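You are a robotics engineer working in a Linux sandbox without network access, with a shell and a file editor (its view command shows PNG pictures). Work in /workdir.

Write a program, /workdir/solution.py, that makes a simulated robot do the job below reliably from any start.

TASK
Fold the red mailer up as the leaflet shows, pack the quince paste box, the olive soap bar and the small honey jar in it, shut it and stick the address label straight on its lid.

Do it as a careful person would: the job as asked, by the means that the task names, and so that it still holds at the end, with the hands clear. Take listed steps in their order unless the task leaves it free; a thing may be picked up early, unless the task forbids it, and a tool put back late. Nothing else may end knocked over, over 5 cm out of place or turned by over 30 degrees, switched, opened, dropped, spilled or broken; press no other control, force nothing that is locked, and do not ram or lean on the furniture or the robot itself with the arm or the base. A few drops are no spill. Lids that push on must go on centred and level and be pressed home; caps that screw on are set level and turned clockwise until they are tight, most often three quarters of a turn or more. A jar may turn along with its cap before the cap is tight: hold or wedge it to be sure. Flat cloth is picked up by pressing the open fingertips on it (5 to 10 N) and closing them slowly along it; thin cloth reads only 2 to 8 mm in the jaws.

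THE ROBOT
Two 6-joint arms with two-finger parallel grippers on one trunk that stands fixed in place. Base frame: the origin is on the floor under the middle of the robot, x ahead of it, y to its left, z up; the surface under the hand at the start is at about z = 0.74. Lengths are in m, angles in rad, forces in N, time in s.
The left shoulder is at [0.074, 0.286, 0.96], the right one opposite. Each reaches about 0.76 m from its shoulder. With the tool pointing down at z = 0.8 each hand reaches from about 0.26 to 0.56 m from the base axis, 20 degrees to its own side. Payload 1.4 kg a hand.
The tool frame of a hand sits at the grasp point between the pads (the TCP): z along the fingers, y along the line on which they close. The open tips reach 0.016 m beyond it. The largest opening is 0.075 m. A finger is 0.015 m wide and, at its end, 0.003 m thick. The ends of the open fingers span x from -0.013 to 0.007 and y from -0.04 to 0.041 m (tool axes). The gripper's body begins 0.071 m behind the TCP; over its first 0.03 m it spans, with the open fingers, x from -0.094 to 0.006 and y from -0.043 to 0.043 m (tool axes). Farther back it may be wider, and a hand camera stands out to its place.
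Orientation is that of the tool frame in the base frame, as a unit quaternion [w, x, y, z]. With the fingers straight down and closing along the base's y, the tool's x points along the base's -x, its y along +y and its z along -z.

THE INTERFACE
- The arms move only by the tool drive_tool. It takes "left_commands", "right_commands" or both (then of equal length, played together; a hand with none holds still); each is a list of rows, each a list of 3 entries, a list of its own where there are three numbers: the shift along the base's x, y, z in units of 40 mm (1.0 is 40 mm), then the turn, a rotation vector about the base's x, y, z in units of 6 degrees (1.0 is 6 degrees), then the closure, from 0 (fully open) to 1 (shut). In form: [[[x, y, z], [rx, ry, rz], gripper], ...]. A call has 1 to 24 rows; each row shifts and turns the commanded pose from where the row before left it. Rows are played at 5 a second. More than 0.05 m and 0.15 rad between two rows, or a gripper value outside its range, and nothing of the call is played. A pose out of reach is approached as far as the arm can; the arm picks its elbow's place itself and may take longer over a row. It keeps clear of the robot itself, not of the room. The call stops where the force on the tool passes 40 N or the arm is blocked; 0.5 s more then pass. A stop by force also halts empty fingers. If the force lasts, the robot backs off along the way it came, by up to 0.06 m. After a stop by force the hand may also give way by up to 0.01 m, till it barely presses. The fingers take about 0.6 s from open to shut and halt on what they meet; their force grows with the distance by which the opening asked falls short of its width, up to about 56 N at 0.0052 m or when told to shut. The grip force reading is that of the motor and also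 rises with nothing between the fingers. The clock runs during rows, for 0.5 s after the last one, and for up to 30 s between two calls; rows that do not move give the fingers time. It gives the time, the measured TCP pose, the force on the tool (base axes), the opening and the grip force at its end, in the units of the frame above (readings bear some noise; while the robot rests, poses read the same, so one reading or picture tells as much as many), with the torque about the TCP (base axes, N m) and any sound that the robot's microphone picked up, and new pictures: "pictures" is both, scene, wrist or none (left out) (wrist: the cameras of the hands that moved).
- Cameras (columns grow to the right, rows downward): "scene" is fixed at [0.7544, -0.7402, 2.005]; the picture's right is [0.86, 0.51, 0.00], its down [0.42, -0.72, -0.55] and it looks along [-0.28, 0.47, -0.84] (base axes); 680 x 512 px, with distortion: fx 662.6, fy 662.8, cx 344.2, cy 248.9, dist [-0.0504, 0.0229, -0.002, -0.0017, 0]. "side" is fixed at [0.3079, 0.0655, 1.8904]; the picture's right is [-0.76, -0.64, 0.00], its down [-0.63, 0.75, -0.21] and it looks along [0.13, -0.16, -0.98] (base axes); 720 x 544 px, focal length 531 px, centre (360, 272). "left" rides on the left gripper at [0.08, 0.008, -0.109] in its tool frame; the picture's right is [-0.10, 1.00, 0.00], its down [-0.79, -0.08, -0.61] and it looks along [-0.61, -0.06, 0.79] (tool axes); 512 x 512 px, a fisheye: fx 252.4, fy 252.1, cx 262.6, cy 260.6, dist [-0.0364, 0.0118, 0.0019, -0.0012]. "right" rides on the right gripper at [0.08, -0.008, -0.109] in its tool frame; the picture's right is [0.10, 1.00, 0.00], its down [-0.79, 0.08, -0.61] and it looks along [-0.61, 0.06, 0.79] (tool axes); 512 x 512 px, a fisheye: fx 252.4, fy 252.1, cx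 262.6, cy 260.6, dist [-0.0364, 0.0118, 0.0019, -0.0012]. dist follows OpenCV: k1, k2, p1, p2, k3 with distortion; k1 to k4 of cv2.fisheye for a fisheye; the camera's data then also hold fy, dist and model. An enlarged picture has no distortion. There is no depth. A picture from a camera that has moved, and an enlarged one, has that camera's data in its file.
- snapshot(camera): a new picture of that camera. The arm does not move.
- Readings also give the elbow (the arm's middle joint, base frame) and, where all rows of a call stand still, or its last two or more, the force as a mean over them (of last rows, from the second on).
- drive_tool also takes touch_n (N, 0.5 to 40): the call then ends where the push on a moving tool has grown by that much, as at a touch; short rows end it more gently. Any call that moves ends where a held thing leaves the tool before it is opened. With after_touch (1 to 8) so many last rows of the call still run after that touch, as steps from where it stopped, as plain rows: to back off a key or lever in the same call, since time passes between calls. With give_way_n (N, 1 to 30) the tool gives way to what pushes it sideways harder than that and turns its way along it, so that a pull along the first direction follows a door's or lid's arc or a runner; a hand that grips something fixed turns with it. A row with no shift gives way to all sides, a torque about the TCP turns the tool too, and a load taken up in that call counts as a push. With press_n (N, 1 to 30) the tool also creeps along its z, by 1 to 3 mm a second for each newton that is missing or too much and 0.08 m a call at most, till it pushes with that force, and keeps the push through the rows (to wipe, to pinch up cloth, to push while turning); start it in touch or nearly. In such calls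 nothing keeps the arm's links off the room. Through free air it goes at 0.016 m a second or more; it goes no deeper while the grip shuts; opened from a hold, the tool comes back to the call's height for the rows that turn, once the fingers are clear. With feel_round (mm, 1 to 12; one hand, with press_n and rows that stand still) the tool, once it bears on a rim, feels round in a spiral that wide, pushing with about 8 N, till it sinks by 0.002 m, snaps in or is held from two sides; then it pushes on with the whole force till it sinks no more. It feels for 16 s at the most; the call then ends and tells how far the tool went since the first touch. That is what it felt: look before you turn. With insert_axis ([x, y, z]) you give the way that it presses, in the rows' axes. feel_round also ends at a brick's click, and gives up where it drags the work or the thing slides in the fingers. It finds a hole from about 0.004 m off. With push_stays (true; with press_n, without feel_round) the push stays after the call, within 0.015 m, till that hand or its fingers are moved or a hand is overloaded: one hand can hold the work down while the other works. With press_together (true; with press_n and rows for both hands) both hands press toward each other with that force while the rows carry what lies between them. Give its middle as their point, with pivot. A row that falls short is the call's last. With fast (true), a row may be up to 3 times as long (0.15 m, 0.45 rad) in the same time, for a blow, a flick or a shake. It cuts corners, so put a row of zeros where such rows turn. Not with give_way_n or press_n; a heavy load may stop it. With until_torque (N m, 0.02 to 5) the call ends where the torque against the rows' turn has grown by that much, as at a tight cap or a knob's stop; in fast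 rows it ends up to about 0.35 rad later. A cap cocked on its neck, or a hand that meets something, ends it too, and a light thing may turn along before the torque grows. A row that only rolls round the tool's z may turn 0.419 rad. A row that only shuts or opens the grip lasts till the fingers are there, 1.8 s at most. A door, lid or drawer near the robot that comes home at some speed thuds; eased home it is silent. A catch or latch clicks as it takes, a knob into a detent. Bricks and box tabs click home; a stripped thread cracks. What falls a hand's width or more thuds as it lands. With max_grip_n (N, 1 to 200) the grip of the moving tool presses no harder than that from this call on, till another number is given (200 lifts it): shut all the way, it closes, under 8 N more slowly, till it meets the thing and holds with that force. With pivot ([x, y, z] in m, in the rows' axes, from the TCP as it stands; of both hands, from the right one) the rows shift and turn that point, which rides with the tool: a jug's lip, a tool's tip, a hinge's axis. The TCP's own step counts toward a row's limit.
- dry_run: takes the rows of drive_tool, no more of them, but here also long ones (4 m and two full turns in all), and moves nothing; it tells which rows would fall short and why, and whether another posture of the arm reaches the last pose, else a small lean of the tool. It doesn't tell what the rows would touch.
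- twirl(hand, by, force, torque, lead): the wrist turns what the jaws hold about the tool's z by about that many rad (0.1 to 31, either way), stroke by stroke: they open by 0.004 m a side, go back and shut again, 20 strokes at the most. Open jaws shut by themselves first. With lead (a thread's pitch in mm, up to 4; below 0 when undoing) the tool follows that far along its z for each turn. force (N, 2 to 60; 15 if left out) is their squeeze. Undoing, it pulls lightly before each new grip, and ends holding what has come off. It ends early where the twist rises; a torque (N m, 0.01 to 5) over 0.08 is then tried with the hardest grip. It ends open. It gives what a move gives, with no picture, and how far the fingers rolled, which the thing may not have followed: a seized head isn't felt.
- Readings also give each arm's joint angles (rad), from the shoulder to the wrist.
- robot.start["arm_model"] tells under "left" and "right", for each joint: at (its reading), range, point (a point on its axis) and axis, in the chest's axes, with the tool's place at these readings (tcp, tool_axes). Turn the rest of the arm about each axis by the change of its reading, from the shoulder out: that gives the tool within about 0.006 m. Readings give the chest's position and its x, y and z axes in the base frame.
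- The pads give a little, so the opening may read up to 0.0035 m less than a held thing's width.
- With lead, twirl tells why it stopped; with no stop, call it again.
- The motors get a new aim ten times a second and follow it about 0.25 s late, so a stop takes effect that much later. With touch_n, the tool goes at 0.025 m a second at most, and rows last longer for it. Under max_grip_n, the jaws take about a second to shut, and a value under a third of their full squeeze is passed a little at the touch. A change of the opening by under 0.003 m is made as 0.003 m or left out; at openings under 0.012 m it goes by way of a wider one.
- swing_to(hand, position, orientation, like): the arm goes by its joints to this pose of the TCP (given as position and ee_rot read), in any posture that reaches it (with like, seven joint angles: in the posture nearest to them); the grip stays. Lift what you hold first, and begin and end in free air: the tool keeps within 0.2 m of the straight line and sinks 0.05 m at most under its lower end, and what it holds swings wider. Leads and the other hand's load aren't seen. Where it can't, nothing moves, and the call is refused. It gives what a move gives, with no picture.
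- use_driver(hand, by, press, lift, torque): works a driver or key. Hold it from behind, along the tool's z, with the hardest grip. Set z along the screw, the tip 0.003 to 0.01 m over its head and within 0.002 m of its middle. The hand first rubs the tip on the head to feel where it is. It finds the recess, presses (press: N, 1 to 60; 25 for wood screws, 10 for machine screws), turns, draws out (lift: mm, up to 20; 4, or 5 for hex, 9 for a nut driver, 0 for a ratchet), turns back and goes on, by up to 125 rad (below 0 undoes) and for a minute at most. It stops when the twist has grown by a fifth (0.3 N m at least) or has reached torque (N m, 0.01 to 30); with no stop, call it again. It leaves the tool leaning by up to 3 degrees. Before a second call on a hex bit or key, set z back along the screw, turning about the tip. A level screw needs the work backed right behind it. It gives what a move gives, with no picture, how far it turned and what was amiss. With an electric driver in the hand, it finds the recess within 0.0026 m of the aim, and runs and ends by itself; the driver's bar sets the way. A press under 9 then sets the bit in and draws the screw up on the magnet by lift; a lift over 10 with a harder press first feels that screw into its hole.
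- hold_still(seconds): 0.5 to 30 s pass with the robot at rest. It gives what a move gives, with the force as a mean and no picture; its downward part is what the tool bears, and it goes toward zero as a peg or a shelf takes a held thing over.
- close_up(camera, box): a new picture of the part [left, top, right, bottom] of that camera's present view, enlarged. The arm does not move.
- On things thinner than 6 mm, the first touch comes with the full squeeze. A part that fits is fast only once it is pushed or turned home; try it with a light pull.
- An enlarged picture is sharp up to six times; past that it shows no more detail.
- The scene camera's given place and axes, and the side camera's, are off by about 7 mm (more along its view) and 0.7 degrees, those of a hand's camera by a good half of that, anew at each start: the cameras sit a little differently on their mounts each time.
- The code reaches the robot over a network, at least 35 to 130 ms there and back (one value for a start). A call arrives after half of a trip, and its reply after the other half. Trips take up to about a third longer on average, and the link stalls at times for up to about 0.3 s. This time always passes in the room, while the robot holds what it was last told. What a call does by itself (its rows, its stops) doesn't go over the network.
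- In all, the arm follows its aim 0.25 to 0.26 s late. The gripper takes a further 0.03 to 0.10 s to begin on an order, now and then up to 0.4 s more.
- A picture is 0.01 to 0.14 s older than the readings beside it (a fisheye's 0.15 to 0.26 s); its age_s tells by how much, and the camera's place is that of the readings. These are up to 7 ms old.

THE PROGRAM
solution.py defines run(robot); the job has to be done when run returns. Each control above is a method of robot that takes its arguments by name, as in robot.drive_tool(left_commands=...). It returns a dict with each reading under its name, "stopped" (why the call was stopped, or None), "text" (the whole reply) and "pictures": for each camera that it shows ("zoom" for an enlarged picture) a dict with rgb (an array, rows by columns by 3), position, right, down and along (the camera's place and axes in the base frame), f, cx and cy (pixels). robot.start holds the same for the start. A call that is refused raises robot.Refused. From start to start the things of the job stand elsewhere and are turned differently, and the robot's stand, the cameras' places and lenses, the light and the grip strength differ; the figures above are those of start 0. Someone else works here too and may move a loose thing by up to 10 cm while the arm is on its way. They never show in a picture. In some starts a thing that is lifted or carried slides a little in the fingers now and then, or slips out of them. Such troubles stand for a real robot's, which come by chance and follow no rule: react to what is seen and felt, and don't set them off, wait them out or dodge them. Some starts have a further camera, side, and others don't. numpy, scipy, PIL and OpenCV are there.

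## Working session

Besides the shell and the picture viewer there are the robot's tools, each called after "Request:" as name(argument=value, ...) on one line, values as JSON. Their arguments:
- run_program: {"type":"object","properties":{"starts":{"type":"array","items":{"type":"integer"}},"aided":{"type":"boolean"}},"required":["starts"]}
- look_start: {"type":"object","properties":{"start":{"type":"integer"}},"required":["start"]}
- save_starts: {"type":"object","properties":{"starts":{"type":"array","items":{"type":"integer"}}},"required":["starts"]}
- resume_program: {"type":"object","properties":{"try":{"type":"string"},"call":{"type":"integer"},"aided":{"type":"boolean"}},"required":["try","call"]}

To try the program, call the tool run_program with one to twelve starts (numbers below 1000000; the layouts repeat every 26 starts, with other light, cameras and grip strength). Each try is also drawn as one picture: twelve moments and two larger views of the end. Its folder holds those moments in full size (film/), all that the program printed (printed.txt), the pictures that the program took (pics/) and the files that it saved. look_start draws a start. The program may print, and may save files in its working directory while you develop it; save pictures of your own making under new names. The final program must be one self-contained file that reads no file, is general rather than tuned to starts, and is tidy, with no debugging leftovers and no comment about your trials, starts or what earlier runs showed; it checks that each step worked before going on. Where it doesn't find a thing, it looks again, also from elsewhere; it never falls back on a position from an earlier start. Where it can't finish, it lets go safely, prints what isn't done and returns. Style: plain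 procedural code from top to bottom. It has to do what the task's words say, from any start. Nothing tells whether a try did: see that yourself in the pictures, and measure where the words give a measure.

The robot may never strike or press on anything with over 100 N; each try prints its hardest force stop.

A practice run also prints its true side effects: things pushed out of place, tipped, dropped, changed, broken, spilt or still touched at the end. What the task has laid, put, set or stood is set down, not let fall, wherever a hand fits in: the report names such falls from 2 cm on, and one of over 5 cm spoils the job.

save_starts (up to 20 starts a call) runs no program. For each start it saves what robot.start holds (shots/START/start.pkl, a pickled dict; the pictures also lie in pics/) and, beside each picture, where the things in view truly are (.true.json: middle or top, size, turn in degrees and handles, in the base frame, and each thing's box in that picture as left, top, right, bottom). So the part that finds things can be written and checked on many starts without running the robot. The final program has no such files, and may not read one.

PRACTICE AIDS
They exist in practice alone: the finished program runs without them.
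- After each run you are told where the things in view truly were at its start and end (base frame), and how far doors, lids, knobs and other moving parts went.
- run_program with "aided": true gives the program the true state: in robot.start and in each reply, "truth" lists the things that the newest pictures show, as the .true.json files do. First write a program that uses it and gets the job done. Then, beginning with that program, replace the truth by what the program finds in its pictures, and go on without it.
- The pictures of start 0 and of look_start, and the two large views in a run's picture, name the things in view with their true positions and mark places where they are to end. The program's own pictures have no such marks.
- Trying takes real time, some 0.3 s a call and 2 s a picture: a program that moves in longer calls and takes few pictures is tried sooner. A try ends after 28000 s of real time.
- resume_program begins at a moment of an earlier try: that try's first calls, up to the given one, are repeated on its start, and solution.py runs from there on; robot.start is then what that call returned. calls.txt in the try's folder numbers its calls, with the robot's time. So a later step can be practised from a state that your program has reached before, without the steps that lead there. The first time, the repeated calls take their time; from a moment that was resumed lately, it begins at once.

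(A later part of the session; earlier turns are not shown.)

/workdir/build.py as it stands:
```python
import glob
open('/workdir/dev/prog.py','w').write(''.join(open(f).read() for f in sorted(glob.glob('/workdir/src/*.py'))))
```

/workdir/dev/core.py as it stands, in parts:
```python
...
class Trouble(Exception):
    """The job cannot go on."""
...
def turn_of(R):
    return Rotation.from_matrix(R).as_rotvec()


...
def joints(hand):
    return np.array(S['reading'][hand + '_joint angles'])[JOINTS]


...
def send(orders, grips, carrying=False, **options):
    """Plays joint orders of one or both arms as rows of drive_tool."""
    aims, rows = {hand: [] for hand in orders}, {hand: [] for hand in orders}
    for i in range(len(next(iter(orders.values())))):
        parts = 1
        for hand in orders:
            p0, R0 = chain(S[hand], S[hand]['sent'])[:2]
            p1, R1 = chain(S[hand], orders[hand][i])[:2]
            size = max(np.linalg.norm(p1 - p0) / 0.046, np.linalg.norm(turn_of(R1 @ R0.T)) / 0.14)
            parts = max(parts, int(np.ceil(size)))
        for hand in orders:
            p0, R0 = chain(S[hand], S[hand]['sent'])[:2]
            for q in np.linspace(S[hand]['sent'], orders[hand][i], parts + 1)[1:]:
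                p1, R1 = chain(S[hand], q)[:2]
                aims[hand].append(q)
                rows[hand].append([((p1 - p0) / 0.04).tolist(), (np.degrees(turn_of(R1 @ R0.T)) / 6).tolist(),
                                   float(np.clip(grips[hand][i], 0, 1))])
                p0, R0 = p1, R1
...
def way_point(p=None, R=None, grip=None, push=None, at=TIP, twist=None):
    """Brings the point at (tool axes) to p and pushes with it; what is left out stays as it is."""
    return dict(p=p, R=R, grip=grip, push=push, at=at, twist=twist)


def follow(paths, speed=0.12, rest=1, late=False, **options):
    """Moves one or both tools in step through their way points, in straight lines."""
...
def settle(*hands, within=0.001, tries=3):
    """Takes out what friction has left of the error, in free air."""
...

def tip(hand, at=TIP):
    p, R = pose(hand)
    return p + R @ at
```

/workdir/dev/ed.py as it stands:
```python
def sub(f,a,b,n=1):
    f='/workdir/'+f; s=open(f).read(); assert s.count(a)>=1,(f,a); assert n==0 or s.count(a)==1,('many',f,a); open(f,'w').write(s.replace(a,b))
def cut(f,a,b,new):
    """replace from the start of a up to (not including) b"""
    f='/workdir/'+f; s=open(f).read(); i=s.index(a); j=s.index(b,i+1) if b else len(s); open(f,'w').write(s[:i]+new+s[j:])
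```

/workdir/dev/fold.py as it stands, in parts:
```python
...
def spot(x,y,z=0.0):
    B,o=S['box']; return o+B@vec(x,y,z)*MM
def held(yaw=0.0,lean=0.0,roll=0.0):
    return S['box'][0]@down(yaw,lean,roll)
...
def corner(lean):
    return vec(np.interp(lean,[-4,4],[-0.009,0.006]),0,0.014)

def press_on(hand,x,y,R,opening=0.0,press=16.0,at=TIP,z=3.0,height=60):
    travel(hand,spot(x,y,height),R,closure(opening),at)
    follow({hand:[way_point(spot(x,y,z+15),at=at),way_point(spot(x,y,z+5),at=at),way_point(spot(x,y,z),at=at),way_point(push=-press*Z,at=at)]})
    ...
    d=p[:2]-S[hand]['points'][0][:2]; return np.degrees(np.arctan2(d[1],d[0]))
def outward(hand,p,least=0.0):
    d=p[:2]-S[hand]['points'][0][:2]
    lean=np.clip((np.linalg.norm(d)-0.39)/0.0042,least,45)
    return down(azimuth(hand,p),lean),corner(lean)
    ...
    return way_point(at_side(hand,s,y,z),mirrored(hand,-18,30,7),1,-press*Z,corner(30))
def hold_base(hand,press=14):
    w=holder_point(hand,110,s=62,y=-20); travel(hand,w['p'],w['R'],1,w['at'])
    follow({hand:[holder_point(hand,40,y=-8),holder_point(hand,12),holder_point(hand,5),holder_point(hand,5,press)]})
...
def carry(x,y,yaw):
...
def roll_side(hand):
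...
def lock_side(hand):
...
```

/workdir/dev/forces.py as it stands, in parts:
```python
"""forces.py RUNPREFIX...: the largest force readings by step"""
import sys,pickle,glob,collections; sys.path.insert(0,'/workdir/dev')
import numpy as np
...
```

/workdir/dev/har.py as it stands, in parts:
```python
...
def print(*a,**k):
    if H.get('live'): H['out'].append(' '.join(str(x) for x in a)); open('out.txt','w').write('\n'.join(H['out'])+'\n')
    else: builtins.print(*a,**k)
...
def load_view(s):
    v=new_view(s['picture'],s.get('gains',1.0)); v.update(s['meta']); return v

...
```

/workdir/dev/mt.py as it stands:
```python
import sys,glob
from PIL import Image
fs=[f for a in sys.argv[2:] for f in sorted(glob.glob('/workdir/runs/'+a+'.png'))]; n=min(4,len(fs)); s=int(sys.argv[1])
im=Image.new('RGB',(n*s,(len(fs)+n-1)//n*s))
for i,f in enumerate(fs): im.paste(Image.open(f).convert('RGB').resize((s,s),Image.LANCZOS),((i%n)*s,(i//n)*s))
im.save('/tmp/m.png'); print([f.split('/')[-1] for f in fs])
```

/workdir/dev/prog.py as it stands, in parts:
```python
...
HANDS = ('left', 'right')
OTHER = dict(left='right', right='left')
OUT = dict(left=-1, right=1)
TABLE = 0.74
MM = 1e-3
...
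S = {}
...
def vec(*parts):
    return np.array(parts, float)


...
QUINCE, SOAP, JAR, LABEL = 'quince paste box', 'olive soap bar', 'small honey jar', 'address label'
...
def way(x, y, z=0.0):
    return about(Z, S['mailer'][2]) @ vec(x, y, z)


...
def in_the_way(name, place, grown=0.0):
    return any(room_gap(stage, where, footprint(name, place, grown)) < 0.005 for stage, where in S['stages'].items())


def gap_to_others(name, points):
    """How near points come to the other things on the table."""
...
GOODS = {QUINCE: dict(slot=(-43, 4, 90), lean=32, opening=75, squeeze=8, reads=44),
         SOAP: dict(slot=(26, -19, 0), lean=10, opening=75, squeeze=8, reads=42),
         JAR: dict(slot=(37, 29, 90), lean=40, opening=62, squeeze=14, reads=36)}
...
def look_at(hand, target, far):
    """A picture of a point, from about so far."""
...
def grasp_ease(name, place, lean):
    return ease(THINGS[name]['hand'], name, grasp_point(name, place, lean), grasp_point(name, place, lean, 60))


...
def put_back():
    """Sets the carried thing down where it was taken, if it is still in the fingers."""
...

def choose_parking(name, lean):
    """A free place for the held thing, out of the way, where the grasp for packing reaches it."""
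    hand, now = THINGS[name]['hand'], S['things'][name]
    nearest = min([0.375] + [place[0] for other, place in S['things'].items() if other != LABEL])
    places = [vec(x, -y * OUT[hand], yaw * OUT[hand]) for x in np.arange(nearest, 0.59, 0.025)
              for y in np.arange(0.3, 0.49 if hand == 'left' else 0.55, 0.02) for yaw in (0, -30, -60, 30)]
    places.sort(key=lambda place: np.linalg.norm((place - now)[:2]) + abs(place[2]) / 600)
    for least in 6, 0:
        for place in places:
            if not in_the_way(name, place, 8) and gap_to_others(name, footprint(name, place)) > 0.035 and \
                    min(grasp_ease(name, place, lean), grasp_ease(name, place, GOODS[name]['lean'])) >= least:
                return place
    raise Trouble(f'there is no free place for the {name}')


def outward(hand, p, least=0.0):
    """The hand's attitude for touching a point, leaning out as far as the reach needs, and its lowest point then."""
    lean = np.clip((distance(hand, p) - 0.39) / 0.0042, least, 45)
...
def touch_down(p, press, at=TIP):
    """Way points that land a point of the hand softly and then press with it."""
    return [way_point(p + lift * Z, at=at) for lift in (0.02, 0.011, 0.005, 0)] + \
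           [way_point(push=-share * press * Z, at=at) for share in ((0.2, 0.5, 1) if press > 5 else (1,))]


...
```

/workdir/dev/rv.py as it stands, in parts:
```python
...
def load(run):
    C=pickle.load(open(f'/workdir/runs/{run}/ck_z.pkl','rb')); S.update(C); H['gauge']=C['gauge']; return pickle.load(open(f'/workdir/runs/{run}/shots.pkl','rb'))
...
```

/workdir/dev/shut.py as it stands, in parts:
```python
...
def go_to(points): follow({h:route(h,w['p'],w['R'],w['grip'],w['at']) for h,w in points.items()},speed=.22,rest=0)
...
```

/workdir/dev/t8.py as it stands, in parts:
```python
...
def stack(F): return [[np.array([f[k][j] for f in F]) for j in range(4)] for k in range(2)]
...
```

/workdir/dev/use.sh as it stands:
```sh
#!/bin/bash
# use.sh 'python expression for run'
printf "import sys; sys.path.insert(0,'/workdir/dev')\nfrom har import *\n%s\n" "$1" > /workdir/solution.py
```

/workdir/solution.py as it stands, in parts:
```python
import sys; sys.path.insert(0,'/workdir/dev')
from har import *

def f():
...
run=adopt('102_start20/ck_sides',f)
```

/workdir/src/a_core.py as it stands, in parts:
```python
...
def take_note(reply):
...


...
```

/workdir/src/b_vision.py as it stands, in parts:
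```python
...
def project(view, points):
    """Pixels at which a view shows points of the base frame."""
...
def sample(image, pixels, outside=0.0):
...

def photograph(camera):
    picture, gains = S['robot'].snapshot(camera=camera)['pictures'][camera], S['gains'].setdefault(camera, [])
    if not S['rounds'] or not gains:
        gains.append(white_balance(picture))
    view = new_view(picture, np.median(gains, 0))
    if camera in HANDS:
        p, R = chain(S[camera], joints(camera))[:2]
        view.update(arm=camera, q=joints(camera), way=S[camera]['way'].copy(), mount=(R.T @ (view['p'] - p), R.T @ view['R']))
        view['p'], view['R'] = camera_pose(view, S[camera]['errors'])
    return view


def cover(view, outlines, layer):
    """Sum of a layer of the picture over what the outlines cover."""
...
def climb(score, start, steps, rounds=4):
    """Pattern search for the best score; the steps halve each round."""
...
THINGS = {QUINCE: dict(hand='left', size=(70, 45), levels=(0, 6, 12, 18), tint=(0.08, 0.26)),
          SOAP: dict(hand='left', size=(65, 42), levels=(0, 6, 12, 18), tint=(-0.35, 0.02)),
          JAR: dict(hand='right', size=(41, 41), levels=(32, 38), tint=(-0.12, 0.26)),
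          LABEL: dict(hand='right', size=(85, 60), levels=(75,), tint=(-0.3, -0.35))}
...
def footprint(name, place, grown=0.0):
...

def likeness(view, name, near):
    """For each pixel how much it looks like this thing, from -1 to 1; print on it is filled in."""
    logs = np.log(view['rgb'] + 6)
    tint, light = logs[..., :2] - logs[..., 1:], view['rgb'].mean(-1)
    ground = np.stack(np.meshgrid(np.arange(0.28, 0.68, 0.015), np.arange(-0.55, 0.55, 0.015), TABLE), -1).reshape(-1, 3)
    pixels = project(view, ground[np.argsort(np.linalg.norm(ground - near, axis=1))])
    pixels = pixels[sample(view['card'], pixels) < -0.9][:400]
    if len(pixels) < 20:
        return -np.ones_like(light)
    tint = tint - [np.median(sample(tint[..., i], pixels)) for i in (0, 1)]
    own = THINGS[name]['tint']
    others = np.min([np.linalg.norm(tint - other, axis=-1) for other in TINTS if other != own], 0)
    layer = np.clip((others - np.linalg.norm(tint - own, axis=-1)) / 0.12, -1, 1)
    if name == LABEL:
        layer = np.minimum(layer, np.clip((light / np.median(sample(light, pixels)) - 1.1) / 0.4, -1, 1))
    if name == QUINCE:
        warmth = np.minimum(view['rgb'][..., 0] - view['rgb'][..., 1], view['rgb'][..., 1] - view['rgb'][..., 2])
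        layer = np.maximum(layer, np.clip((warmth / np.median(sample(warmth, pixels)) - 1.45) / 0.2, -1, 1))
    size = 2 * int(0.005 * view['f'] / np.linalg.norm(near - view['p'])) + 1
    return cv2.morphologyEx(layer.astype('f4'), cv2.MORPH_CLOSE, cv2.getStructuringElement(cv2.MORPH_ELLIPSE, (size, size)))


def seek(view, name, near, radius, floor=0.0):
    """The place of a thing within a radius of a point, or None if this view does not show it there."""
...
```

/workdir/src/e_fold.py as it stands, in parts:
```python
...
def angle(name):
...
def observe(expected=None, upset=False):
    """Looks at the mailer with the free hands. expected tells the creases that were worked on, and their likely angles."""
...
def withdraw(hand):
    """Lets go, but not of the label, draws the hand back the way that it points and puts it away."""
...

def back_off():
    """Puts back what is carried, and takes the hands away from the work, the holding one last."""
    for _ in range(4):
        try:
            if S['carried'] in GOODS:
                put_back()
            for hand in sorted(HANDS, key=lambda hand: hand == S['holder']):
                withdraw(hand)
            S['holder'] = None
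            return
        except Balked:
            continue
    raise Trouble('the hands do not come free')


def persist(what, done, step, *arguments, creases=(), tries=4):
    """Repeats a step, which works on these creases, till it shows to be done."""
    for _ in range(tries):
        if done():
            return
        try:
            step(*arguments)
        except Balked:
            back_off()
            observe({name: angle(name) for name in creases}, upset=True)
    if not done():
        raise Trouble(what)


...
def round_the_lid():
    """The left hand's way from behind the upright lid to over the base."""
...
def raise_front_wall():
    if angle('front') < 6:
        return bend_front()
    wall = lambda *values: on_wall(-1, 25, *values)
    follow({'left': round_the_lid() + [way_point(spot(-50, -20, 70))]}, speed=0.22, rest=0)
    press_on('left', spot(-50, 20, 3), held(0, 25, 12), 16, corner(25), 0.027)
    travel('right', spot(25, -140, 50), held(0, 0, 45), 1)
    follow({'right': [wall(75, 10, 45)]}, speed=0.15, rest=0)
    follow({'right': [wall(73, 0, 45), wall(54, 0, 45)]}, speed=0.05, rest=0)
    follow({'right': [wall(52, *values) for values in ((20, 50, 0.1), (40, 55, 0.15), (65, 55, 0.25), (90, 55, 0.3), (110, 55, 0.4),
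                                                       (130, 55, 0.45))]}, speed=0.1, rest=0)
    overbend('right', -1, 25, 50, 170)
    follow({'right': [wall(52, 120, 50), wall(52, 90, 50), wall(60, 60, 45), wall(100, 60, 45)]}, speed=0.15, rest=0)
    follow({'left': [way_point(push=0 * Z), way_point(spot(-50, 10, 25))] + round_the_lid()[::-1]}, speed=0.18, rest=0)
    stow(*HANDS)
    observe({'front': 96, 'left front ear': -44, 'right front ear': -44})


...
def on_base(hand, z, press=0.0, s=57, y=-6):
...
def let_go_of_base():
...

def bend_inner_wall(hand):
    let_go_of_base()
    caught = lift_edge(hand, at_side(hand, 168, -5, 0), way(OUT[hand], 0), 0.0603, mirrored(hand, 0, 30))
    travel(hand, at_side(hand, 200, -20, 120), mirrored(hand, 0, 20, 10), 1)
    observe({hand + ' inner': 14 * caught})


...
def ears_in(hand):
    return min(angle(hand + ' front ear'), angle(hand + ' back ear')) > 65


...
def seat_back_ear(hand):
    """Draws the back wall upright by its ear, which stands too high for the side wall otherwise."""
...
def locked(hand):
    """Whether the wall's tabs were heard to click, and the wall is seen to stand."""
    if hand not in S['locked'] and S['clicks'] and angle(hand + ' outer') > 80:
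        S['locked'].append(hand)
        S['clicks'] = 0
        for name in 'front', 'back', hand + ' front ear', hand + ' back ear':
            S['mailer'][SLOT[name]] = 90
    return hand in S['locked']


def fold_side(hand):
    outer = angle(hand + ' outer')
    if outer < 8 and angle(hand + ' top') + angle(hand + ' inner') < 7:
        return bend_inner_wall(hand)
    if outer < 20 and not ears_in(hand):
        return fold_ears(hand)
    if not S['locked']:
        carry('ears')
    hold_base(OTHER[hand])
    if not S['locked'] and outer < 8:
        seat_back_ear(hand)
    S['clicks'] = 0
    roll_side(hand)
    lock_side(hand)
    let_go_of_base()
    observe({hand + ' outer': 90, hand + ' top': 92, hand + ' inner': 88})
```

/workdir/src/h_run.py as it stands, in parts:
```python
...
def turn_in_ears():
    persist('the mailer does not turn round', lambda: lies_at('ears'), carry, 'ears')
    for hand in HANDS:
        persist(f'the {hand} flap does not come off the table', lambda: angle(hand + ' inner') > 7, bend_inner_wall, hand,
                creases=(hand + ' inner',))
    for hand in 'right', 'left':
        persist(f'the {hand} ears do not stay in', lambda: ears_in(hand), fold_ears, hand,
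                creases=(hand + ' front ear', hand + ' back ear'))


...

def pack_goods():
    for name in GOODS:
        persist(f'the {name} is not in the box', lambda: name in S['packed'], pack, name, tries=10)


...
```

View /tmp/m.png

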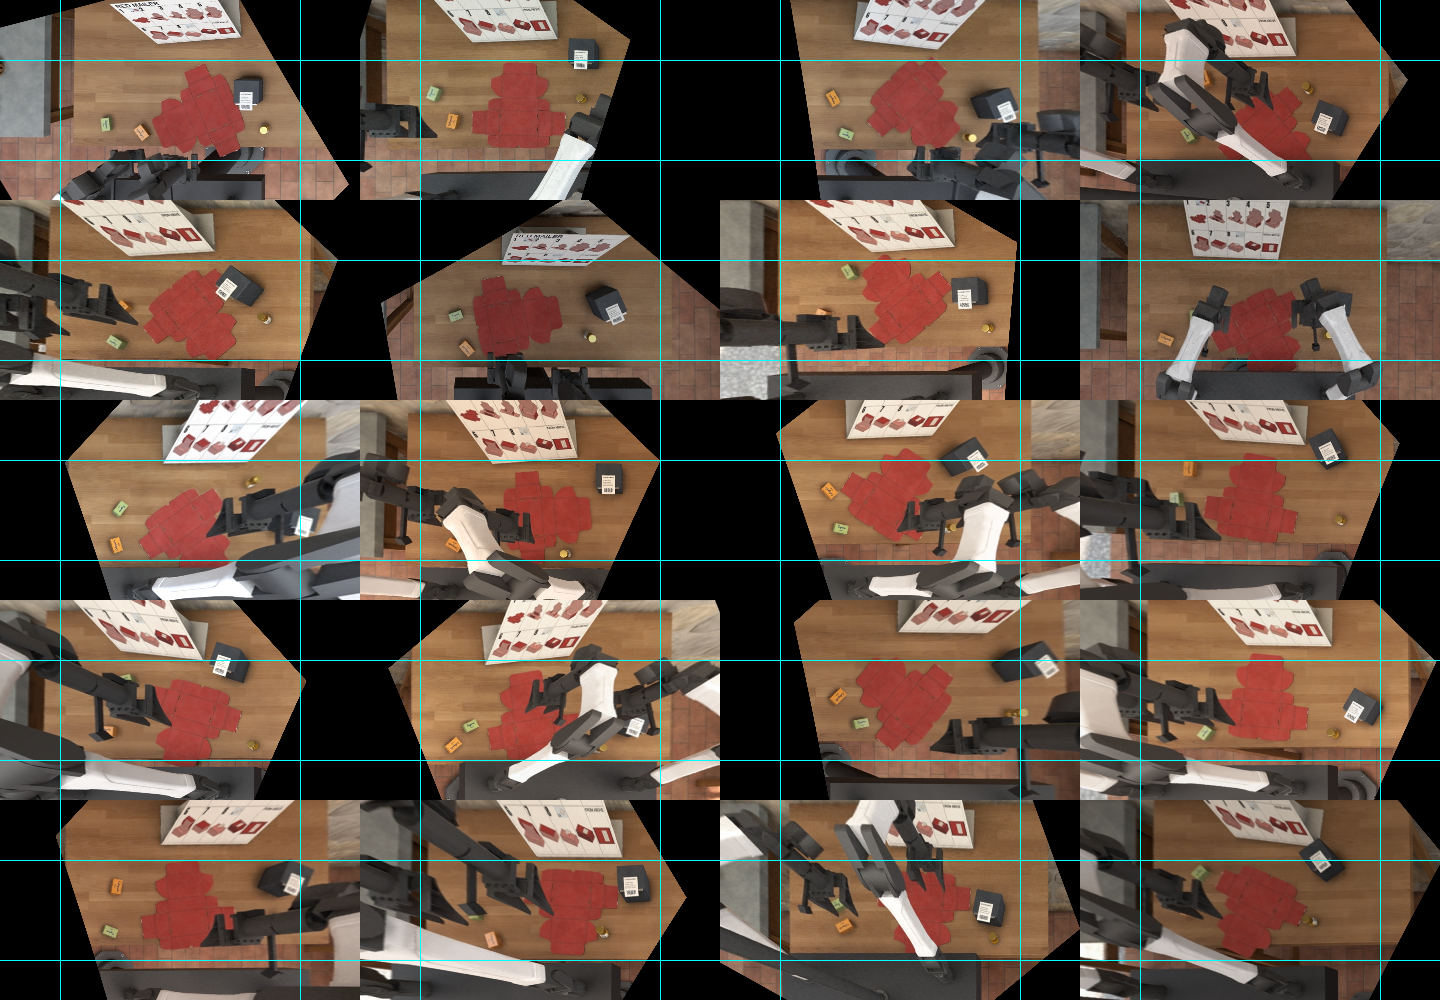

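```bash
cd /workdir; cat dev/ed.py; cat > /tmp/e.py <<'E'
import sys; sys.path.insert(0,'/workdir/dev')
from ed import *
sub('a_core','''            size = max(np.linalg.norm(p1 - p0) / 0.046, np.linalg.norm(turn_of(R1 @ R0.T)) / 0.14)
''','''            size = max(np.linalg.norm(p1 - p0) / 0.046, np.linalg.norm(turn_of(R1 @ R0.T)) / 0.14,
                       np.abs(orders[hand][i] - S[hand]['sent'])[:3].max() / 0.18)
''')
sub('a_core','''def tip(hand, at=TIP):''','''def come_to_rest(hand):
    """Waits till the arm has stopped swinging."""
    for _ in range(8):
        before = joints(hand)
        take_note(S['robot'].hold_still(seconds=0.5))
        if np.abs(joints(hand) - before).max() < 0.0035:
            return


def tip(hand, at=TIP):''')
sub('b_vision','''def photograph(camera):
''','''def photograph(camera):
    if camera in HANDS:
        come_to_rest(camera)
''')
sub('b_vision','''JAR: dict(hand='right', size=(41, 41), levels=(32, 38), tint=(-0.12, 0.26)),''','''JAR: dict(hand='right', size=(41, 41), levels=(32, 38), glass=(0, 8, 16, 24), tint=(-0.12, 0.26)),''')
cut('b_vision','def likeness(view','    own = THINGS','''def tints(view, near):
    """Each pixel's tint and brightness, relative to the table's about a point; None if the view shows too little of it."""
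    logs = np.log(view['rgb'] + 6)
    tint, light = logs[..., :2] - logs[..., 1:], view['rgb'].mean(-1)
    warmth = np.minimum(view['rgb'][..., 0] - view['rgb'][..., 1], view['rgb'][..., 1] - view['rgb'][..., 2])
    ground = np.stack(np.meshgrid(np.arange(0.28, 0.68, 0.015), np.arange(-0.55, 0.55, 0.015), TABLE), -1).reshape(-1, 3)
    pixels = project(view, ground[np.argsort(np.linalg.norm(ground - near, axis=1))])
    pixels = pixels[sample(view['card'], pixels) < -0.9][:400]
    if len(pixels) < 20:
        return None
    usual = lambda layer: np.median(sample(layer, pixels))
    return tint - (usual(tint[..., 0]), usual(tint[..., 1])), light / usual(light), warmth / usual(warmth)


def table_edge(view, side):
    """How far to the left (side -1) or right (side 1) the table is seen to go on."""
    layers, edge = tints(view, vec(0.46, -0.42 * side, TABLE)), 0.5
    while layers and edge < 0.7:
        pixels = project(view, np.array([(x, -side * (edge + 0.01), TABLE) for x in np.arange(0.32, 0.6, 0.01)]))
        if (sample(np.linalg.norm(layers[0], axis=-1), pixels, 1.0) < 0.09).mean() < 0.5:
            break
        edge += 0.01
    return edge


def likeness(view, name, near):
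    """For each pixel how much it looks like this thing, from -1 to 1; print on it is filled in."""
    layers = tints(view, near)
    if layers is None:
        return -np.ones_like(view['red'])
    tint, light, warmth = layers
''')
E
python3 /tmp/e.py; sed -n '/^def likeness/,/^def seek/p' src/b_vision.py
```

```text
def sub(f,a,b,n=1):
    f='/workdir/'+f; s=open(f).read(); assert s.count(a)>=1,(f,a); assert n==0 or s.count(a)==1,('many',f,a); open(f,'w').write(s.replace(a,b))
def cut(f,a,b,new):
    """replace from the start of a up to (not including) b"""
    f='/workdir/'+f; s=open(f).read(); i=s.index(a); j=s.index(b,i+1) if b else len(s); open(f,'w').write(s[:i]+new+s[j:])
def likeness(view, name, near):
    """For each pixel how much it looks like this thing, from -1 to 1; print on it is filled in."""
    logs = np.log(view['rgb'] + 6)
    tint, light = logs[..., :2] - logs[..., 1:], view['rgb'].mean(-1)
    ground = np.stack(np.meshgrid(np.arange(0.28, 0.68, 0.015), np.arange(-0.55, 0.55, 0.015), TABLE), -1).reshape(-1, 3)
    pixels = project(view, ground[np.argsort(np.linalg.norm(ground - near, axis=1))])
    pixels = pixels[sample(view['card'], pixels) < -0.9][:400]
    if len(pixels) < 20:
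        return -np.ones_like(light)
    tint = tint - [np.median(sample(tint[..., i], pixels)) for i in (0, 1)]
    own = THINGS[name]['tint']
    others = np.min([np.linalg.norm(tint - other, axis=-1) for other in TINTS if other != own], 0)
    layer = np.clip((others - np.linalg.norm(tint - own, axis=-1)) / 0.12, -1, 1)
    if name == LABEL:
        layer = np.minimum(layer, np.clip((light / np.median(sample(light, pixels)) - 1.1) / 0.4, -1, 1))
    if name == QUINCE:
        warmth = np.minimum(view['rgb'][..., 0] - view['rgb'][..., 1], view['rgb'][..., 1] - view['rgb'][..., 2])
        layer = np.maximum(layer, np.clip((warmth / np.median(sample(warmth, pixels)) - 1.45) / 0.2, -1, 1))
    size = 2 * int(0.005 * view['f'] / np.linalg.norm(near - view['p'])) + 1
    return cv2.morphologyEx(layer.astype('f4'), cv2.MORPH_CLOSE, cv2.getStructuringElement(cv2.MORPH_ELLIPSE, (size, size)))


def seek(view, name, near, radius, floor=0.0):Traceback (most recent call last):
  File "/tmp/e.py", line 3, in <module>
    sub('a_core','''            size = max(np.linalg.norm(p1 - p0) / 0.046, np.linalg.norm(turn_of(R1 @ R0.T)) / 0.14)
    ~~~^^^^^^^^^^^^^^^^^^^^^^^^^^^^^^^^^^^^^^^^^^^^^^^^^^^^^^^^^^^^^^^^^^^^^^^^^^^^^^^^^^^^^^^^^^^^^^^^^^^^^^^^^^^^^^^
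    ''','''            size = max(np.linalg.norm(p1 - p0) / 0.046, np.linalg.norm(turn_of(R1 @ R0.T)) / 0.14,
    ^^^^^^^^^^^^^^^^^^^^^^^^^^^^^^^^^^^^^^^^^^^^^^^^^^^^^^^^^^^^^^^^^^^^^^^^^^^^^^^^^^^^^^^^^^^^^^^^^^^^^^^^^
                           np.abs(orders[hand][i] - S[hand]['sent'])[:3].max() / 0.18)
                           ^^^^^^^^^^^^^^^^^^^^^^^^^^^^^^^^^^^^^^^^^^^^^^^^^^^^^^^^^^^
    ''')
    ^^^^
  File "/workdir/dev/ed.py", line 2, in sub
    f='/workdir/'+f; s=open(f).read(); assert s.count(a)>=1,(f,a); assert n==0 or s.count(a)==1,('many',f,a); open(f,'w').write(s.replace(a,b))
                       ~~~~^^^
FileNotFoundError: [Errno 2] No such file or directory: '/workdir/a_core'
```

```bash
cd /workdir; cat > dev/ed.py <<'E'
def path(f): return '/workdir/'+(f if '.' in f else 'src/'+f+'.py')
def sub(f,a,b,n=1):
    f=path(f); s=open(f).read(); assert s.count(a)>=1,(f,a); assert n==0 or s.count(a)==1,('many',f,a); open(f,'w').write(s.replace(a,b))
def cut(f,a,b,new):
    """replace from the start of a up to (not including) b"""
    f=path(f); s=open(f).read(); i=s.index(a); j=s.index(b,i+1) if b else len(s); open(f,'w').write(s[:i]+new+s[j:])
E
cat >> /tmp/e.py <<'E'
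sub('b_vision',"np.clip((light / np.median(sample(light, pixels)) - 1.1) / 0.4, -1, 1)","np.clip((light - 1.1) / 0.4, -1, 1)")
sub('b_vision',"""        warmth = np.minimum(view['rgb'][..., 0] - view['rgb'][..., 1], view['rgb'][..., 1] - view['rgb'][..., 2])
        layer = np.maximum(layer, np.clip((warmth / np.median(sample(warmth, pixels)) - 1.45) / 0.2, -1, 1))
""","""        layer = np.maximum(layer, np.clip((warmth - 1.45) / 0.2, -1, 1))
""")
sub('b_vision',"""    levels = (np.array(THINGS[name]['levels']) + floor) * MM
    near = vec(near[0], near[1], TABLE + levels[-1])
""","""    levels = (np.array(THINGS[name]['levels']) + floor) * MM
    whole = np.r_[(np.array(THINGS[name].get('glass', ())) + floor) * MM, levels]
    near = vec(near[0], near[1], TABLE + levels[-1])
""")
cut('b_vision',"    solid = lambda place, grown","    for _ in range(3):\n        peak","""    solid = lambda place, heights, grown=0.0: [footprint(name, place, grown) + height * Z for height in heights]
    like, unlike, ones = np.maximum(layer, 0), np.minimum(layer, 0), np.ones_like(layer)
    score = lambda place: cover(view, solid(place, whole), like) + cover(view, solid(place, levels), unlike)
""")
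cut('b_vision',"        place, value = max((climb(score, start, vec(0.006","            return vec(*place[:2], wrap","""        place = max((climb(score, start, vec(0.006, 0.006, 12 * (name != JAR)), 5) for start in starts), key=lambda result: result[1])[0]
        (value, area), body, wide = (vec(cover(view, outlines, layer), cover(view, outlines, ones))
                                     for outlines in (solid(place, levels), solid(place, whole), solid(place, whole, 14)))
        if area > 80 and value > 0.4 * area and (wide - body)[0] < -0.25 * (wide - body)[1]:
""")
sub('d_goods',"""            place = seek(look_at(hand, near, 0.42), name, near, 0.3)
""","""            view = look_at(hand, near, 0.42)
            place = seek(view, name, near, 0.3)
            S['edges'].setdefault(hand, table_edge(view, OUT[hand]))
""")
sub('c_flat',"things={}, holder=None","things={}, edges={}, holder=None")
E
python3 /tmp/e.py && python3 build.py && cat > /tmp/a.py <<'E'
import sys,pickle,glob; sys.path.insert(0,'/workdir/dev')
from har import *
tiles=[]
for d in sorted(glob.glob('/workdir/runs/102_*')):
    done=set()
    for s in pickle.load(open(d+'/shots.pkl','rb')):
        if s['tag'].startswith('look_at') and s['camera'] not in done:
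            done.add(s['camera']); v=load_view(s); side=OUT[s['camera']]; e=table_edge(v,side); print(d[-9:],s['camera'],round(e,2))
            xs=np.arange(0.8,0.1,-0.003); ys=-side*np.arange(0.85,0.15,-0.003)
            g=np.stack(np.meshgrid(xs,ys,[TABLE],indexing='ij'),-1)[:,:,0]; px=project(v,g).astype('f4')
            im=cv2.remap(s['picture']['rgb'],px[...,0],px[...,1],cv2.INTER_LINEAR); im[:,int((0.85-e)/0.003)]=(0,255,255)
            t=tints(v,vec(0.46,-0.42*side,TABLE))[0]; L=cv2.remap((np.linalg.norm(t,axis=-1)*1000).clip(0,255).astype('u1'),px[...,0],px[...,1],cv2.INTER_LINEAR)
            tiles.append(np.vstack([im,np.dstack([L]*3)]))
cv2.imwrite('/tmp/m.png',np.vstack([np.hstack(tiles[i:i+6]) for i in range(0,12,6)])[...,::-1])
E
python3 /tmp/a.py; python3 dev/seekreg.py 102
```

```text
2_start20 left 0.7
2_start20 right 0.54
start2009 left 0.55
start2009 right 0.7
2_start21 left 0.6
2_start21 right 0.69
2_start22 left 0.7
2_start22 right 0.6
2_start24 left 0.7
2_start24 right 0.59
start3016 left 0.55
start3016 right 0.7
102_start20 531 pick_up:1049 olive soap bar (np.float64(5.814851674806632), np.float64(0.9916599113459199))
2_start2009 538 pick_up:1049 olive soap bar (np.float64(5.535397456371234), np.float64(0.4175065210038724))
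102_start21 86 pick_up:1049 olive soap bar None
102_start21 88 look_at:992 olive soap bar (np.float64(38.04623010233748), np.float64(1.8798780161373543))
102_start21 96 pick_up:1049 olive soap bar (np.float64(34.440619187232905), np.float64(0.3798780161373543))
102_start21 98 look_at:992 olive soap bar (np.float64(14.294338914409524), np.float64(0.3798780161373543))
102_start21 104 pick_up:1049 olive soap bar (np.float64(20.888468708835475), np.float64(0.3798780161373543))
102_start21 106 look_at:992 olive soap bar (np.float64(11.27497228377978), np.float64(1.1298780161373543))
102_start22 549 pick_up:1049 olive soap bar (np.float64(9.368330961275799), np.float64(0.2560438516532031))
102_start24 86 pick_up:1049 quince paste box None
quince paste box 24 [1.7 0.6]
olive soap bar 48 [4.2 0.7]
small honey jar 26 [2.7 0. ]
```

View /tmp/m.png

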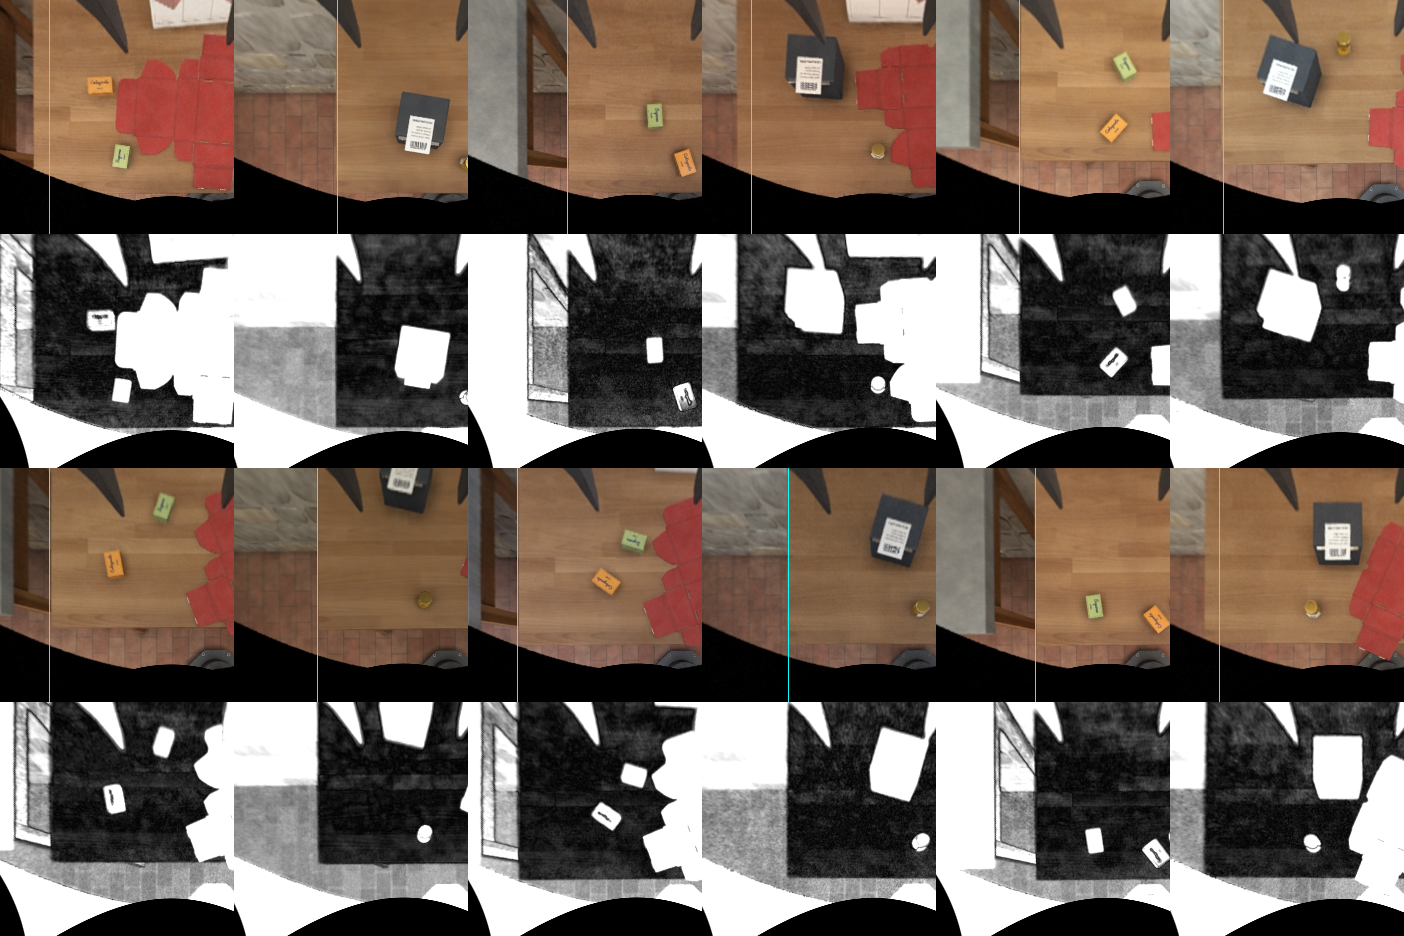

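```bash
cd /workdir; cat > /tmp/e.py <<'E'
import sys; sys.path.insert(0,'/workdir/dev')
from ed import *
sub('b_vision',"pixels, 1.0) < 0.09).mean() < 0.5:","pixels, 1.0) < 0.07).mean() < 0.3:")
cut('d_goods',"def choose_parking","def outward",'''def choose_parking(name, lean):
    """A free place for the held thing, out of the way, and if there is one, where the grasp for packing reaches it."""
    hand, now = THINGS[name]['hand'], S['things'][name]
    nearest = min([0.375] + [place[0] for other, place in S['things'].items() if other != LABEL])
    places = [vec(x, -y * OUT[hand], yaw * OUT[hand]) for x in np.arange(nearest, 0.63, 0.025)
              for y in np.arange(0.3, max(0.49, S['edges'][hand] - 0.05), 0.02) for yaw in (0, -30, -60, 30)]
    places.sort(key=lambda place: np.linalg.norm((place - now)[:2]) + abs(place[2]) / 600)
    both = lean, GOODS[name]['lean']
    for least, gap, leans in (6, 0.035, both), (0, 0.035, both), (0, 0.015, both), (0, 0.015, [lean]):
        for place in places:
            if not in_the_way(name, place, 8) and gap_to_others(name, footprint(name, place)) > gap and \\
                    all(grasp_ease(name, place, each) >= least for each in leans):
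                return place
    raise Trouble(f'there is no free place for the {name}')


''')
sub('h_run',"def pack_goods():\n","def pack_goods():\n    S['stages'] = dict(shut=S['stages']['shut'])\n")
cut('e_fold',"def back_off","def persist",'''def back_off():
    """Puts back what is carried and takes the hands away from the work: the holding one last, unless it bars the other's way."""
    hands = sorted(HANDS, key=lambda hand: hand == S['holder'])
    for _ in range(8):
        try:
            if S['carried'] in GOODS:
                put_back()
            while hands:
                withdraw(hands[0])
                hands.pop(0)
            S['holder'] = None
            return
        except Balked:
            hands.reverse()
    raise Trouble('the hands do not come free')


''')
sub('e_fold',"""    press_on('left', spot(-50, 20, 3), held(0, 25, 12), 16, corner(25), 0.027)
""","""    press_on('left', spot(-50, 20, 3), held(0, 25, 12), 16, corner(25), 0.027)
    S['holder'] = 'left'
""")
sub('e_fold',"""way_point(spot(-50, 10, 25))] + round_the_lid()[::-1]}, speed=0.18, rest=0)
""","""way_point(spot(-50, 10, 25))] + round_the_lid()[::-1]}, speed=0.18, rest=0)
    S['holder'] = None
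""")
cut('e_fold',"def hold_base","def bend_inner_wall",'''def ears(hand):
    return hand + ' front ear', hand + ' back ear'


def hold_base(hand):
    """Presses the base to the table with this hand, and sees where that has left the mailer and the other side's ears."""
    if S['holder'] and (S['holder'] != hand or np.linalg.norm(tip(hand, corner(26)) - on_base(hand, 5)['p']) > 0.01):
        let_go_of_base()
        observe()
    if not S['holder']:
        go_to({hand: on_base(hand, 110, s=62, y=-20)})
        follow({hand: [on_base(hand, 50, y=-8)]})
        settle(hand, within=0.002)
        follow({hand: touch_down(on_base(hand, 3)['p'], 16, corner(26))})
        S['holder'] = hand
        observe({name: angle(name) for name in ears(OTHER[hand]) if angle(OTHER[hand] + ' outer') < 20})


''')
sub('e_fold',"    return min(angle(hand + ' front ear'), angle(hand + ' back ear')) > 65","    return min(map(angle, ears(hand))) > 65")
sub('e_fold',"        for name in 'front', 'back', hand + ' front ear', hand + ' back ear':","        for name in 'front', 'back', *ears(hand):")
sub('h_run',"""fold_ears, hand,
                creases=(hand + ' front ear', hand + ' back ear'))""","fold_ears, hand, creases=ears(hand))")
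cut('e_fold',"def fold_side",None,'''def fold_side(hand):
    outer = angle(hand + ' outer')
    if outer < 8 and angle(hand + ' top') + angle(hand + ' inner') < 7:
        return bend_inner_wall(hand)
    if not S['locked']:
        carry('ears')
    hold_base(OTHER[hand])
    if outer < 20:
        persist(f'the {hand} ears do not stay in', lambda: ears_in(hand), fold_ears, hand, creases=ears(hand))
        hold_base(OTHER[hand])
    if not S['locked'] and outer < 8:
        seat_back_ear(hand)
    S['clicks'] = 0
    roll_side(hand)
    lock_side(hand)
    let_go_of_base()
    observe({hand + ' outer': 90, hand + ' top': 92, hand + ' inner': 88})
''')
E
python3 /tmp/e.py && python3 build.py; dev/use.sh "
def f():
    print(true_text()); shot('right','a'); print(true_text(),fine('rf','rb','B','F'),tips()); S['mailer'][:3]=to_belief(true_state())[:3]; S['holder']='left'
    v=photograph('right'); cv2.imwrite('b.png',H['picture']['rgb'][...,::-1])
    x=S['mailer'].copy(); x[[SLOT['right front ear'],SLOT['right back ear']]]=92,85
    measure_mailer([v],x,[SLOT['right front ear'],SLOT['right back ear']]); fit=P.measure_mailer([v],x,[SLOT['right front ear'],SLOT['right back ear']])
run=adopt('102_start20/ck_walls',f)"
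```

```text
(no output)
```

Request:
resume_program(try="101_start20", call=281, aided=true)

```text
start 20: the program ran to its end; ended at 508 s after 3 calls; force stops 0; side effects: fp box is still touched; picture: runs/107_start20/film.png
truly, at the start (base frame, m): red mailer middle [0.464, 0.197, 0.741], turned -4.0 degrees; quince paste box middle [0.536, 0.538, 0.749], turned -88.0 degrees; red mailer inside top [0.465, 0.201, 0.743], turned -4.0 degrees; olive soap bar middle [0.331, 0.478, 0.749], turned -9.0 degrees; small honey jar middle [0.308, -0.157, 0.759], turned 63.0 degrees; address label middle [0.372, -0.303, 0.815], turned -81.0 degrees; red mailer left front ear middle [0.336, 0.114, 0.741], turned to -0.0 degrees (shut 90.0, open 0.0); red mailer left back ear middle [0.349, 0.297, 0.741], turned to 0.0 degrees (shut 90.0, open 0.0); red mailer left inner wall middle [0.266, 0.211, 0.741], turned to 0.0 degrees (shut 90.0, open 0.0); red mailer left wall top middle [0.3, 0.209, 0.741], turned to 0.0 degrees (shut 90.0, open 0.0); red mailer left outer wall middle [0.335, 0.206, 0.741], turned to 0.0 degrees (shut 90.0, open 0.0); red mailer left lid wing middle [0.367, 0.39, 0.741], turned to 0.0 degrees (shut 90.0, open 0.0); red mailer front wall middle [0.458, 0.104, 0.741], turned to 0.0 degrees (shut 90.0, open 0.0); red mailer back wall middle [0.471, 0.29, 0.741], turned to -0.0 degrees (shut 90.0, open 0.0); red mailer lid middle [0.477, 0.381, 0.741], turned to -0.0 degrees (shut 90.0, open 0.0); red mailer tuck flap middle [0.484, 0.468, 0.741], turned to -0.0 degrees (shut 90.0, open 0.0)
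truly, at the end (base frame, m): red mailer middle [0.464, 0.074, 0.741], turned -90.0 degrees; quince paste box middle [0.536, 0.538, 0.749], turned -88.0 degrees; red mailer inside top [0.468, 0.074, 0.743], turned -90.0 degrees; olive soap bar middle [0.331, 0.478, 0.749], turned -9.0 degrees; small honey jar middle [0.362, -0.439, 0.759], turned 34.0 degrees; address label middle [0.372, -0.303, 0.815], turned -81.0 degrees; red mailer left outer wall middle [0.463, 0.204, 0.742], turned to 0.5 degrees (shut 90.0, open 0.0); red mailer front wall middle [0.399, 0.073, 0.773], turned to 83.4 degrees (shut 90.0, open 0.0); red mailer back wall middle [0.524, 0.074, 0.773], turned to 92.5 degrees (shut 90.0, open 0.0); red mailer left front ear middle [0.38, 0.188, 0.769], turned to -42.5 degrees (shut 90.0, open 0.0); red mailer left back ear middle [0.542, 0.189, 0.772], turned to -43.3 degrees (shut 90.0, open 0.0); red mailer left wall top middle [0.463, 0.239, 0.742], turned to 0.0 degrees (shut 90.0, open 0.0); red mailer left lid wing middle [0.527, 0.185, 0.865], turned to 0.1 degrees (shut 90.0, open 0.0); red mailer lid middle [0.528, 0.074, 0.864], turned to -7.3 degrees (shut 90.0, open 0.0); red mailer left inner wall middle [0.463, 0.272, 0.75], turned to 15.1 degrees (shut 90.0, open 0.0); red mailer right front ear middle [0.427, -0.023, 0.775], turned to 87.2 degrees (shut 90.0, open 0.0)
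truly, parts that move: red mailer left front ear turns from 90 (shut) to 0 (open) degrees: -0 at the start, -75.7 to -0 on the way, -42.5 at the end; red mailer left back ear turns from 90 (shut) to 0 (open) degrees: 0 at the start, -77.8 to 0 on the way, -43.3 at the end; red mailer left inner wall turns from 90 (shut) to 0 (open) degrees: 0 at the start, 0 to 37.1 on the way, 15.1 at the end; red mailer left wall top turns from 90 (shut) to 0 (open) degrees: 0 at the start, 0 to 6.2 on the way, 0 at the end; red mailer left outer wall turns from 90 (shut) to 0 (open) degrees: 0 at the start, -0.1 to 0.5 on the way, 0.5 at the end; red mailer left lid wing turns from 90 (shut) to 0 (open) degrees: 0 at the start, 0 to 0.1 on the way, 0.1 at the end; red mailer front wall turns from 90 (shut) to 0 (open) degrees: 0 at the start, 0 to 160.2 on the way, 83.4 at the end; red mailer back wall turns from 90 (shut) to 0 (open) degrees: -0 at the start, -0.1 to 160.9 on the way, 92.5 at the end
IndexError('list index out of range')
```

```bash
cd /workdir; cat runs/107_start20/out.txt; python3 dev/mt.py 512 '107_start20/b'
```

```text
[464 74 -90] F=83 B=92 lf=-42 rf=87 lb=-43 LI=15 lid=-7
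[464 74 -90] F=83 B=92 lf=-42 rf=87 lb=-43 LI=15 lid=-7 F=83.4 B=92.5 rf=87.2 rb=nan  l[-59.3  -3.9   6.4] w0.0 r[129.8 -37.9 277.7] w74.9
f:8>wrapped:50>measured:75 IndexError('list index out of range')
== ck z call 3 t=508.3 real=3
['b.png']
```

View /tmp/m.png

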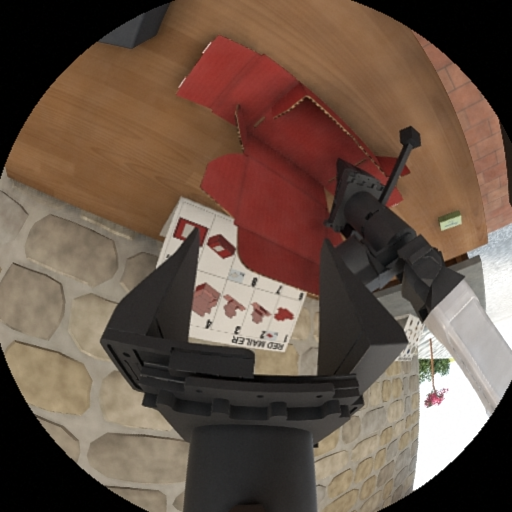

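```bash
cd /workdir; dev/use.sh "
def f():
    hand='right'; shot('right','a'); S['mailer'][:3]=to_belief(true_state())[:3]; S['holder']='left'; take_up_pose(hand)
    for k,v in {'left inner':15,'right inner':16,'front':83,'back':92,'right front ear':87,'right back ear':40}.items(): S['mailer'][SLOT[k]]=v
    def views(tag):
        for i,pt in enumerate([lookout(hand),gaze(spot(60,0,30),mirrored(hand,0,15,30),0.24),gaze(spot(95,10,40),mirrored(hand,0,20,10),0.22),gaze(spot(95,10,40),mirrored(hand,0,30,0),0.2)]):
            q=reach(hand,pt['p'],pt['R']); print(i,margin(hand,pt['p'],pt['R']),q is not None and clearance(hand,q),(pt['p']-spot(0,0))*1000)
            if q is None or clearance(hand,q)<0.03: continue
            go_to({hand:pt},rest=0); P.photograph(hand); cv2.imwrite(f'{tag}{i}.png',H['picture']['rgb'][...,::-1]); print(fine('rf','rb'))
        stow(hand)
    views('b')
    P.hold_base=lambda h:None
    P.fold_ears(hand)
    views('c')
run=adopt('102_start20/ck_walls',f)"
```

```text
(no output)
```

Request:
resume_program(try="101_start20", call=281, aided=true)

```text
start 20: the program ran to its end; ended at 567 s after 48 calls; force stops 0; side effects: fp box is still touched; picture: runs/108_start20/film.png
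truly, at the start (base frame, m): red mailer middle [0.464, 0.197, 0.741], turned -4.0 degrees; quince paste box middle [0.536, 0.538, 0.749], turned -88.0 degrees; red mailer inside top [0.465, 0.201, 0.743], turned -4.0 degrees; olive soap bar middle [0.331, 0.478, 0.749], turned -9.0 degrees; small honey jar middle [0.308, -0.157, 0.759], turned 63.0 degrees; address label middle [0.372, -0.303, 0.815], turned -81.0 degrees; red mailer left front ear middle [0.336, 0.114, 0.741], turned to -0.0 degrees (shut 90.0, open 0.0); red mailer left back ear middle [0.349, 0.297, 0.741], turned to 0.0 degrees (shut 90.0, open 0.0); red mailer left inner wall middle [0.266, 0.211, 0.741], turned to 0.0 degrees (shut 90.0, open 0.0); red mailer left wall top middle [0.3, 0.209, 0.741], turned to 0.0 degrees (shut 90.0, open 0.0); red mailer left outer wall middle [0.335, 0.206, 0.741], turned to 0.0 degrees (shut 90.0, open 0.0); red mailer left lid wing middle [0.367, 0.39, 0.741], turned to 0.0 degrees (shut 90.0, open 0.0); red mailer front wall middle [0.458, 0.104, 0.741], turned to 0.0 degrees (shut 90.0, open 0.0); red mailer back wall middle [0.471, 0.29, 0.741], turned to -0.0 degrees (shut 90.0, open 0.0); red mailer lid middle [0.477, 0.381, 0.741], turned to -0.0 degrees (shut 90.0, open 0.0); red mailer tuck flap middle [0.484, 0.468, 0.741], turned to -0.0 degrees (shut 90.0, open 0.0)
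truly, at the end (base frame, m): red mailer middle [0.465, 0.074, 0.741], turned -90.0 degrees; quince paste box middle [0.536, 0.538, 0.749], turned -88.0 degrees; red mailer inside top [0.469, 0.074, 0.743], turned -90.0 degrees; olive soap bar middle [0.331, 0.478, 0.749], turned -9.0 degrees; small honey jar middle [0.362, -0.439, 0.759], turned 34.0 degrees; address label middle [0.372, -0.303, 0.815], turned -81.0 degrees; red mailer left outer wall middle [0.464, 0.204, 0.742], turned to 0.5 degrees (shut 90.0, open 0.0); red mailer front wall middle [0.399, 0.073, 0.773], turned to 83.4 degrees (shut 90.0, open 0.0); red mailer left front ear middle [0.38, 0.188, 0.769], turned to -42.4 degrees (shut 90.0, open 0.0); red mailer back wall middle [0.53, 0.074, 0.773], turned to 82.4 degrees (shut 90.0, open 0.0); red mailer left wall top middle [0.464, 0.238, 0.742], turned to 0.0 degrees (shut 90.0, open 0.0); red mailer left back ear middle [0.548, 0.189, 0.769], turned to -43.2 degrees (shut 90.0, open 0.0); red mailer left inner wall middle [0.463, 0.272, 0.75], turned to 15.1 degrees (shut 90.0, open 0.0); red mailer left lid wing middle [0.55, 0.185, 0.863], turned to 0.1 degrees (shut 90.0, open 0.0); red mailer lid middle [0.55, 0.074, 0.862], turned to -7.5 degrees (shut 90.0, open 0.0); red mailer right front ear middle [0.427, -0.023, 0.775], turned to 87.3 degrees (shut 90.0, open 0.0)
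truly, parts that move: red mailer left front ear turns from 90 (shut) to 0 (open) degrees: -0 at the start, -42.5 to -0 on the way, -42.4 at the end; red mailer left back ear turns from 90 (shut) to 0 (open) degrees: 0 at the start, -43.3 to 0 on the way, -43.2 at the end; red mailer left inner wall turns from 90 (shut) to 0 (open) degrees: 0 at the start, 0 to 15.1 on the way, 15.1 at the end; red mailer left wall top turns from 90 (shut) to 0 (open) degrees: 0 at the start, 0 to 0 on the way, 0 at the end; red mailer left outer wall turns from 90 (shut) to 0 (open) degrees: 0 at the start, 0 to 0.5 on the way, 0.5 at the end; red mailer left lid wing turns from 90 (shut) to 0 (open) degrees: 0 at the start, 0 to 0.1 on the way, 0.1 at the end; red mailer front wall turns from 90 (shut) to 0 (open) degrees: 0 at the start, 0 to 83.4 on the way, 83.4 at the end; red mailer back wall turns from 90 (shut) to 0 (open) degrees: -0 at the start, -0 to 92.5 on the way, 82.4 at the end
```

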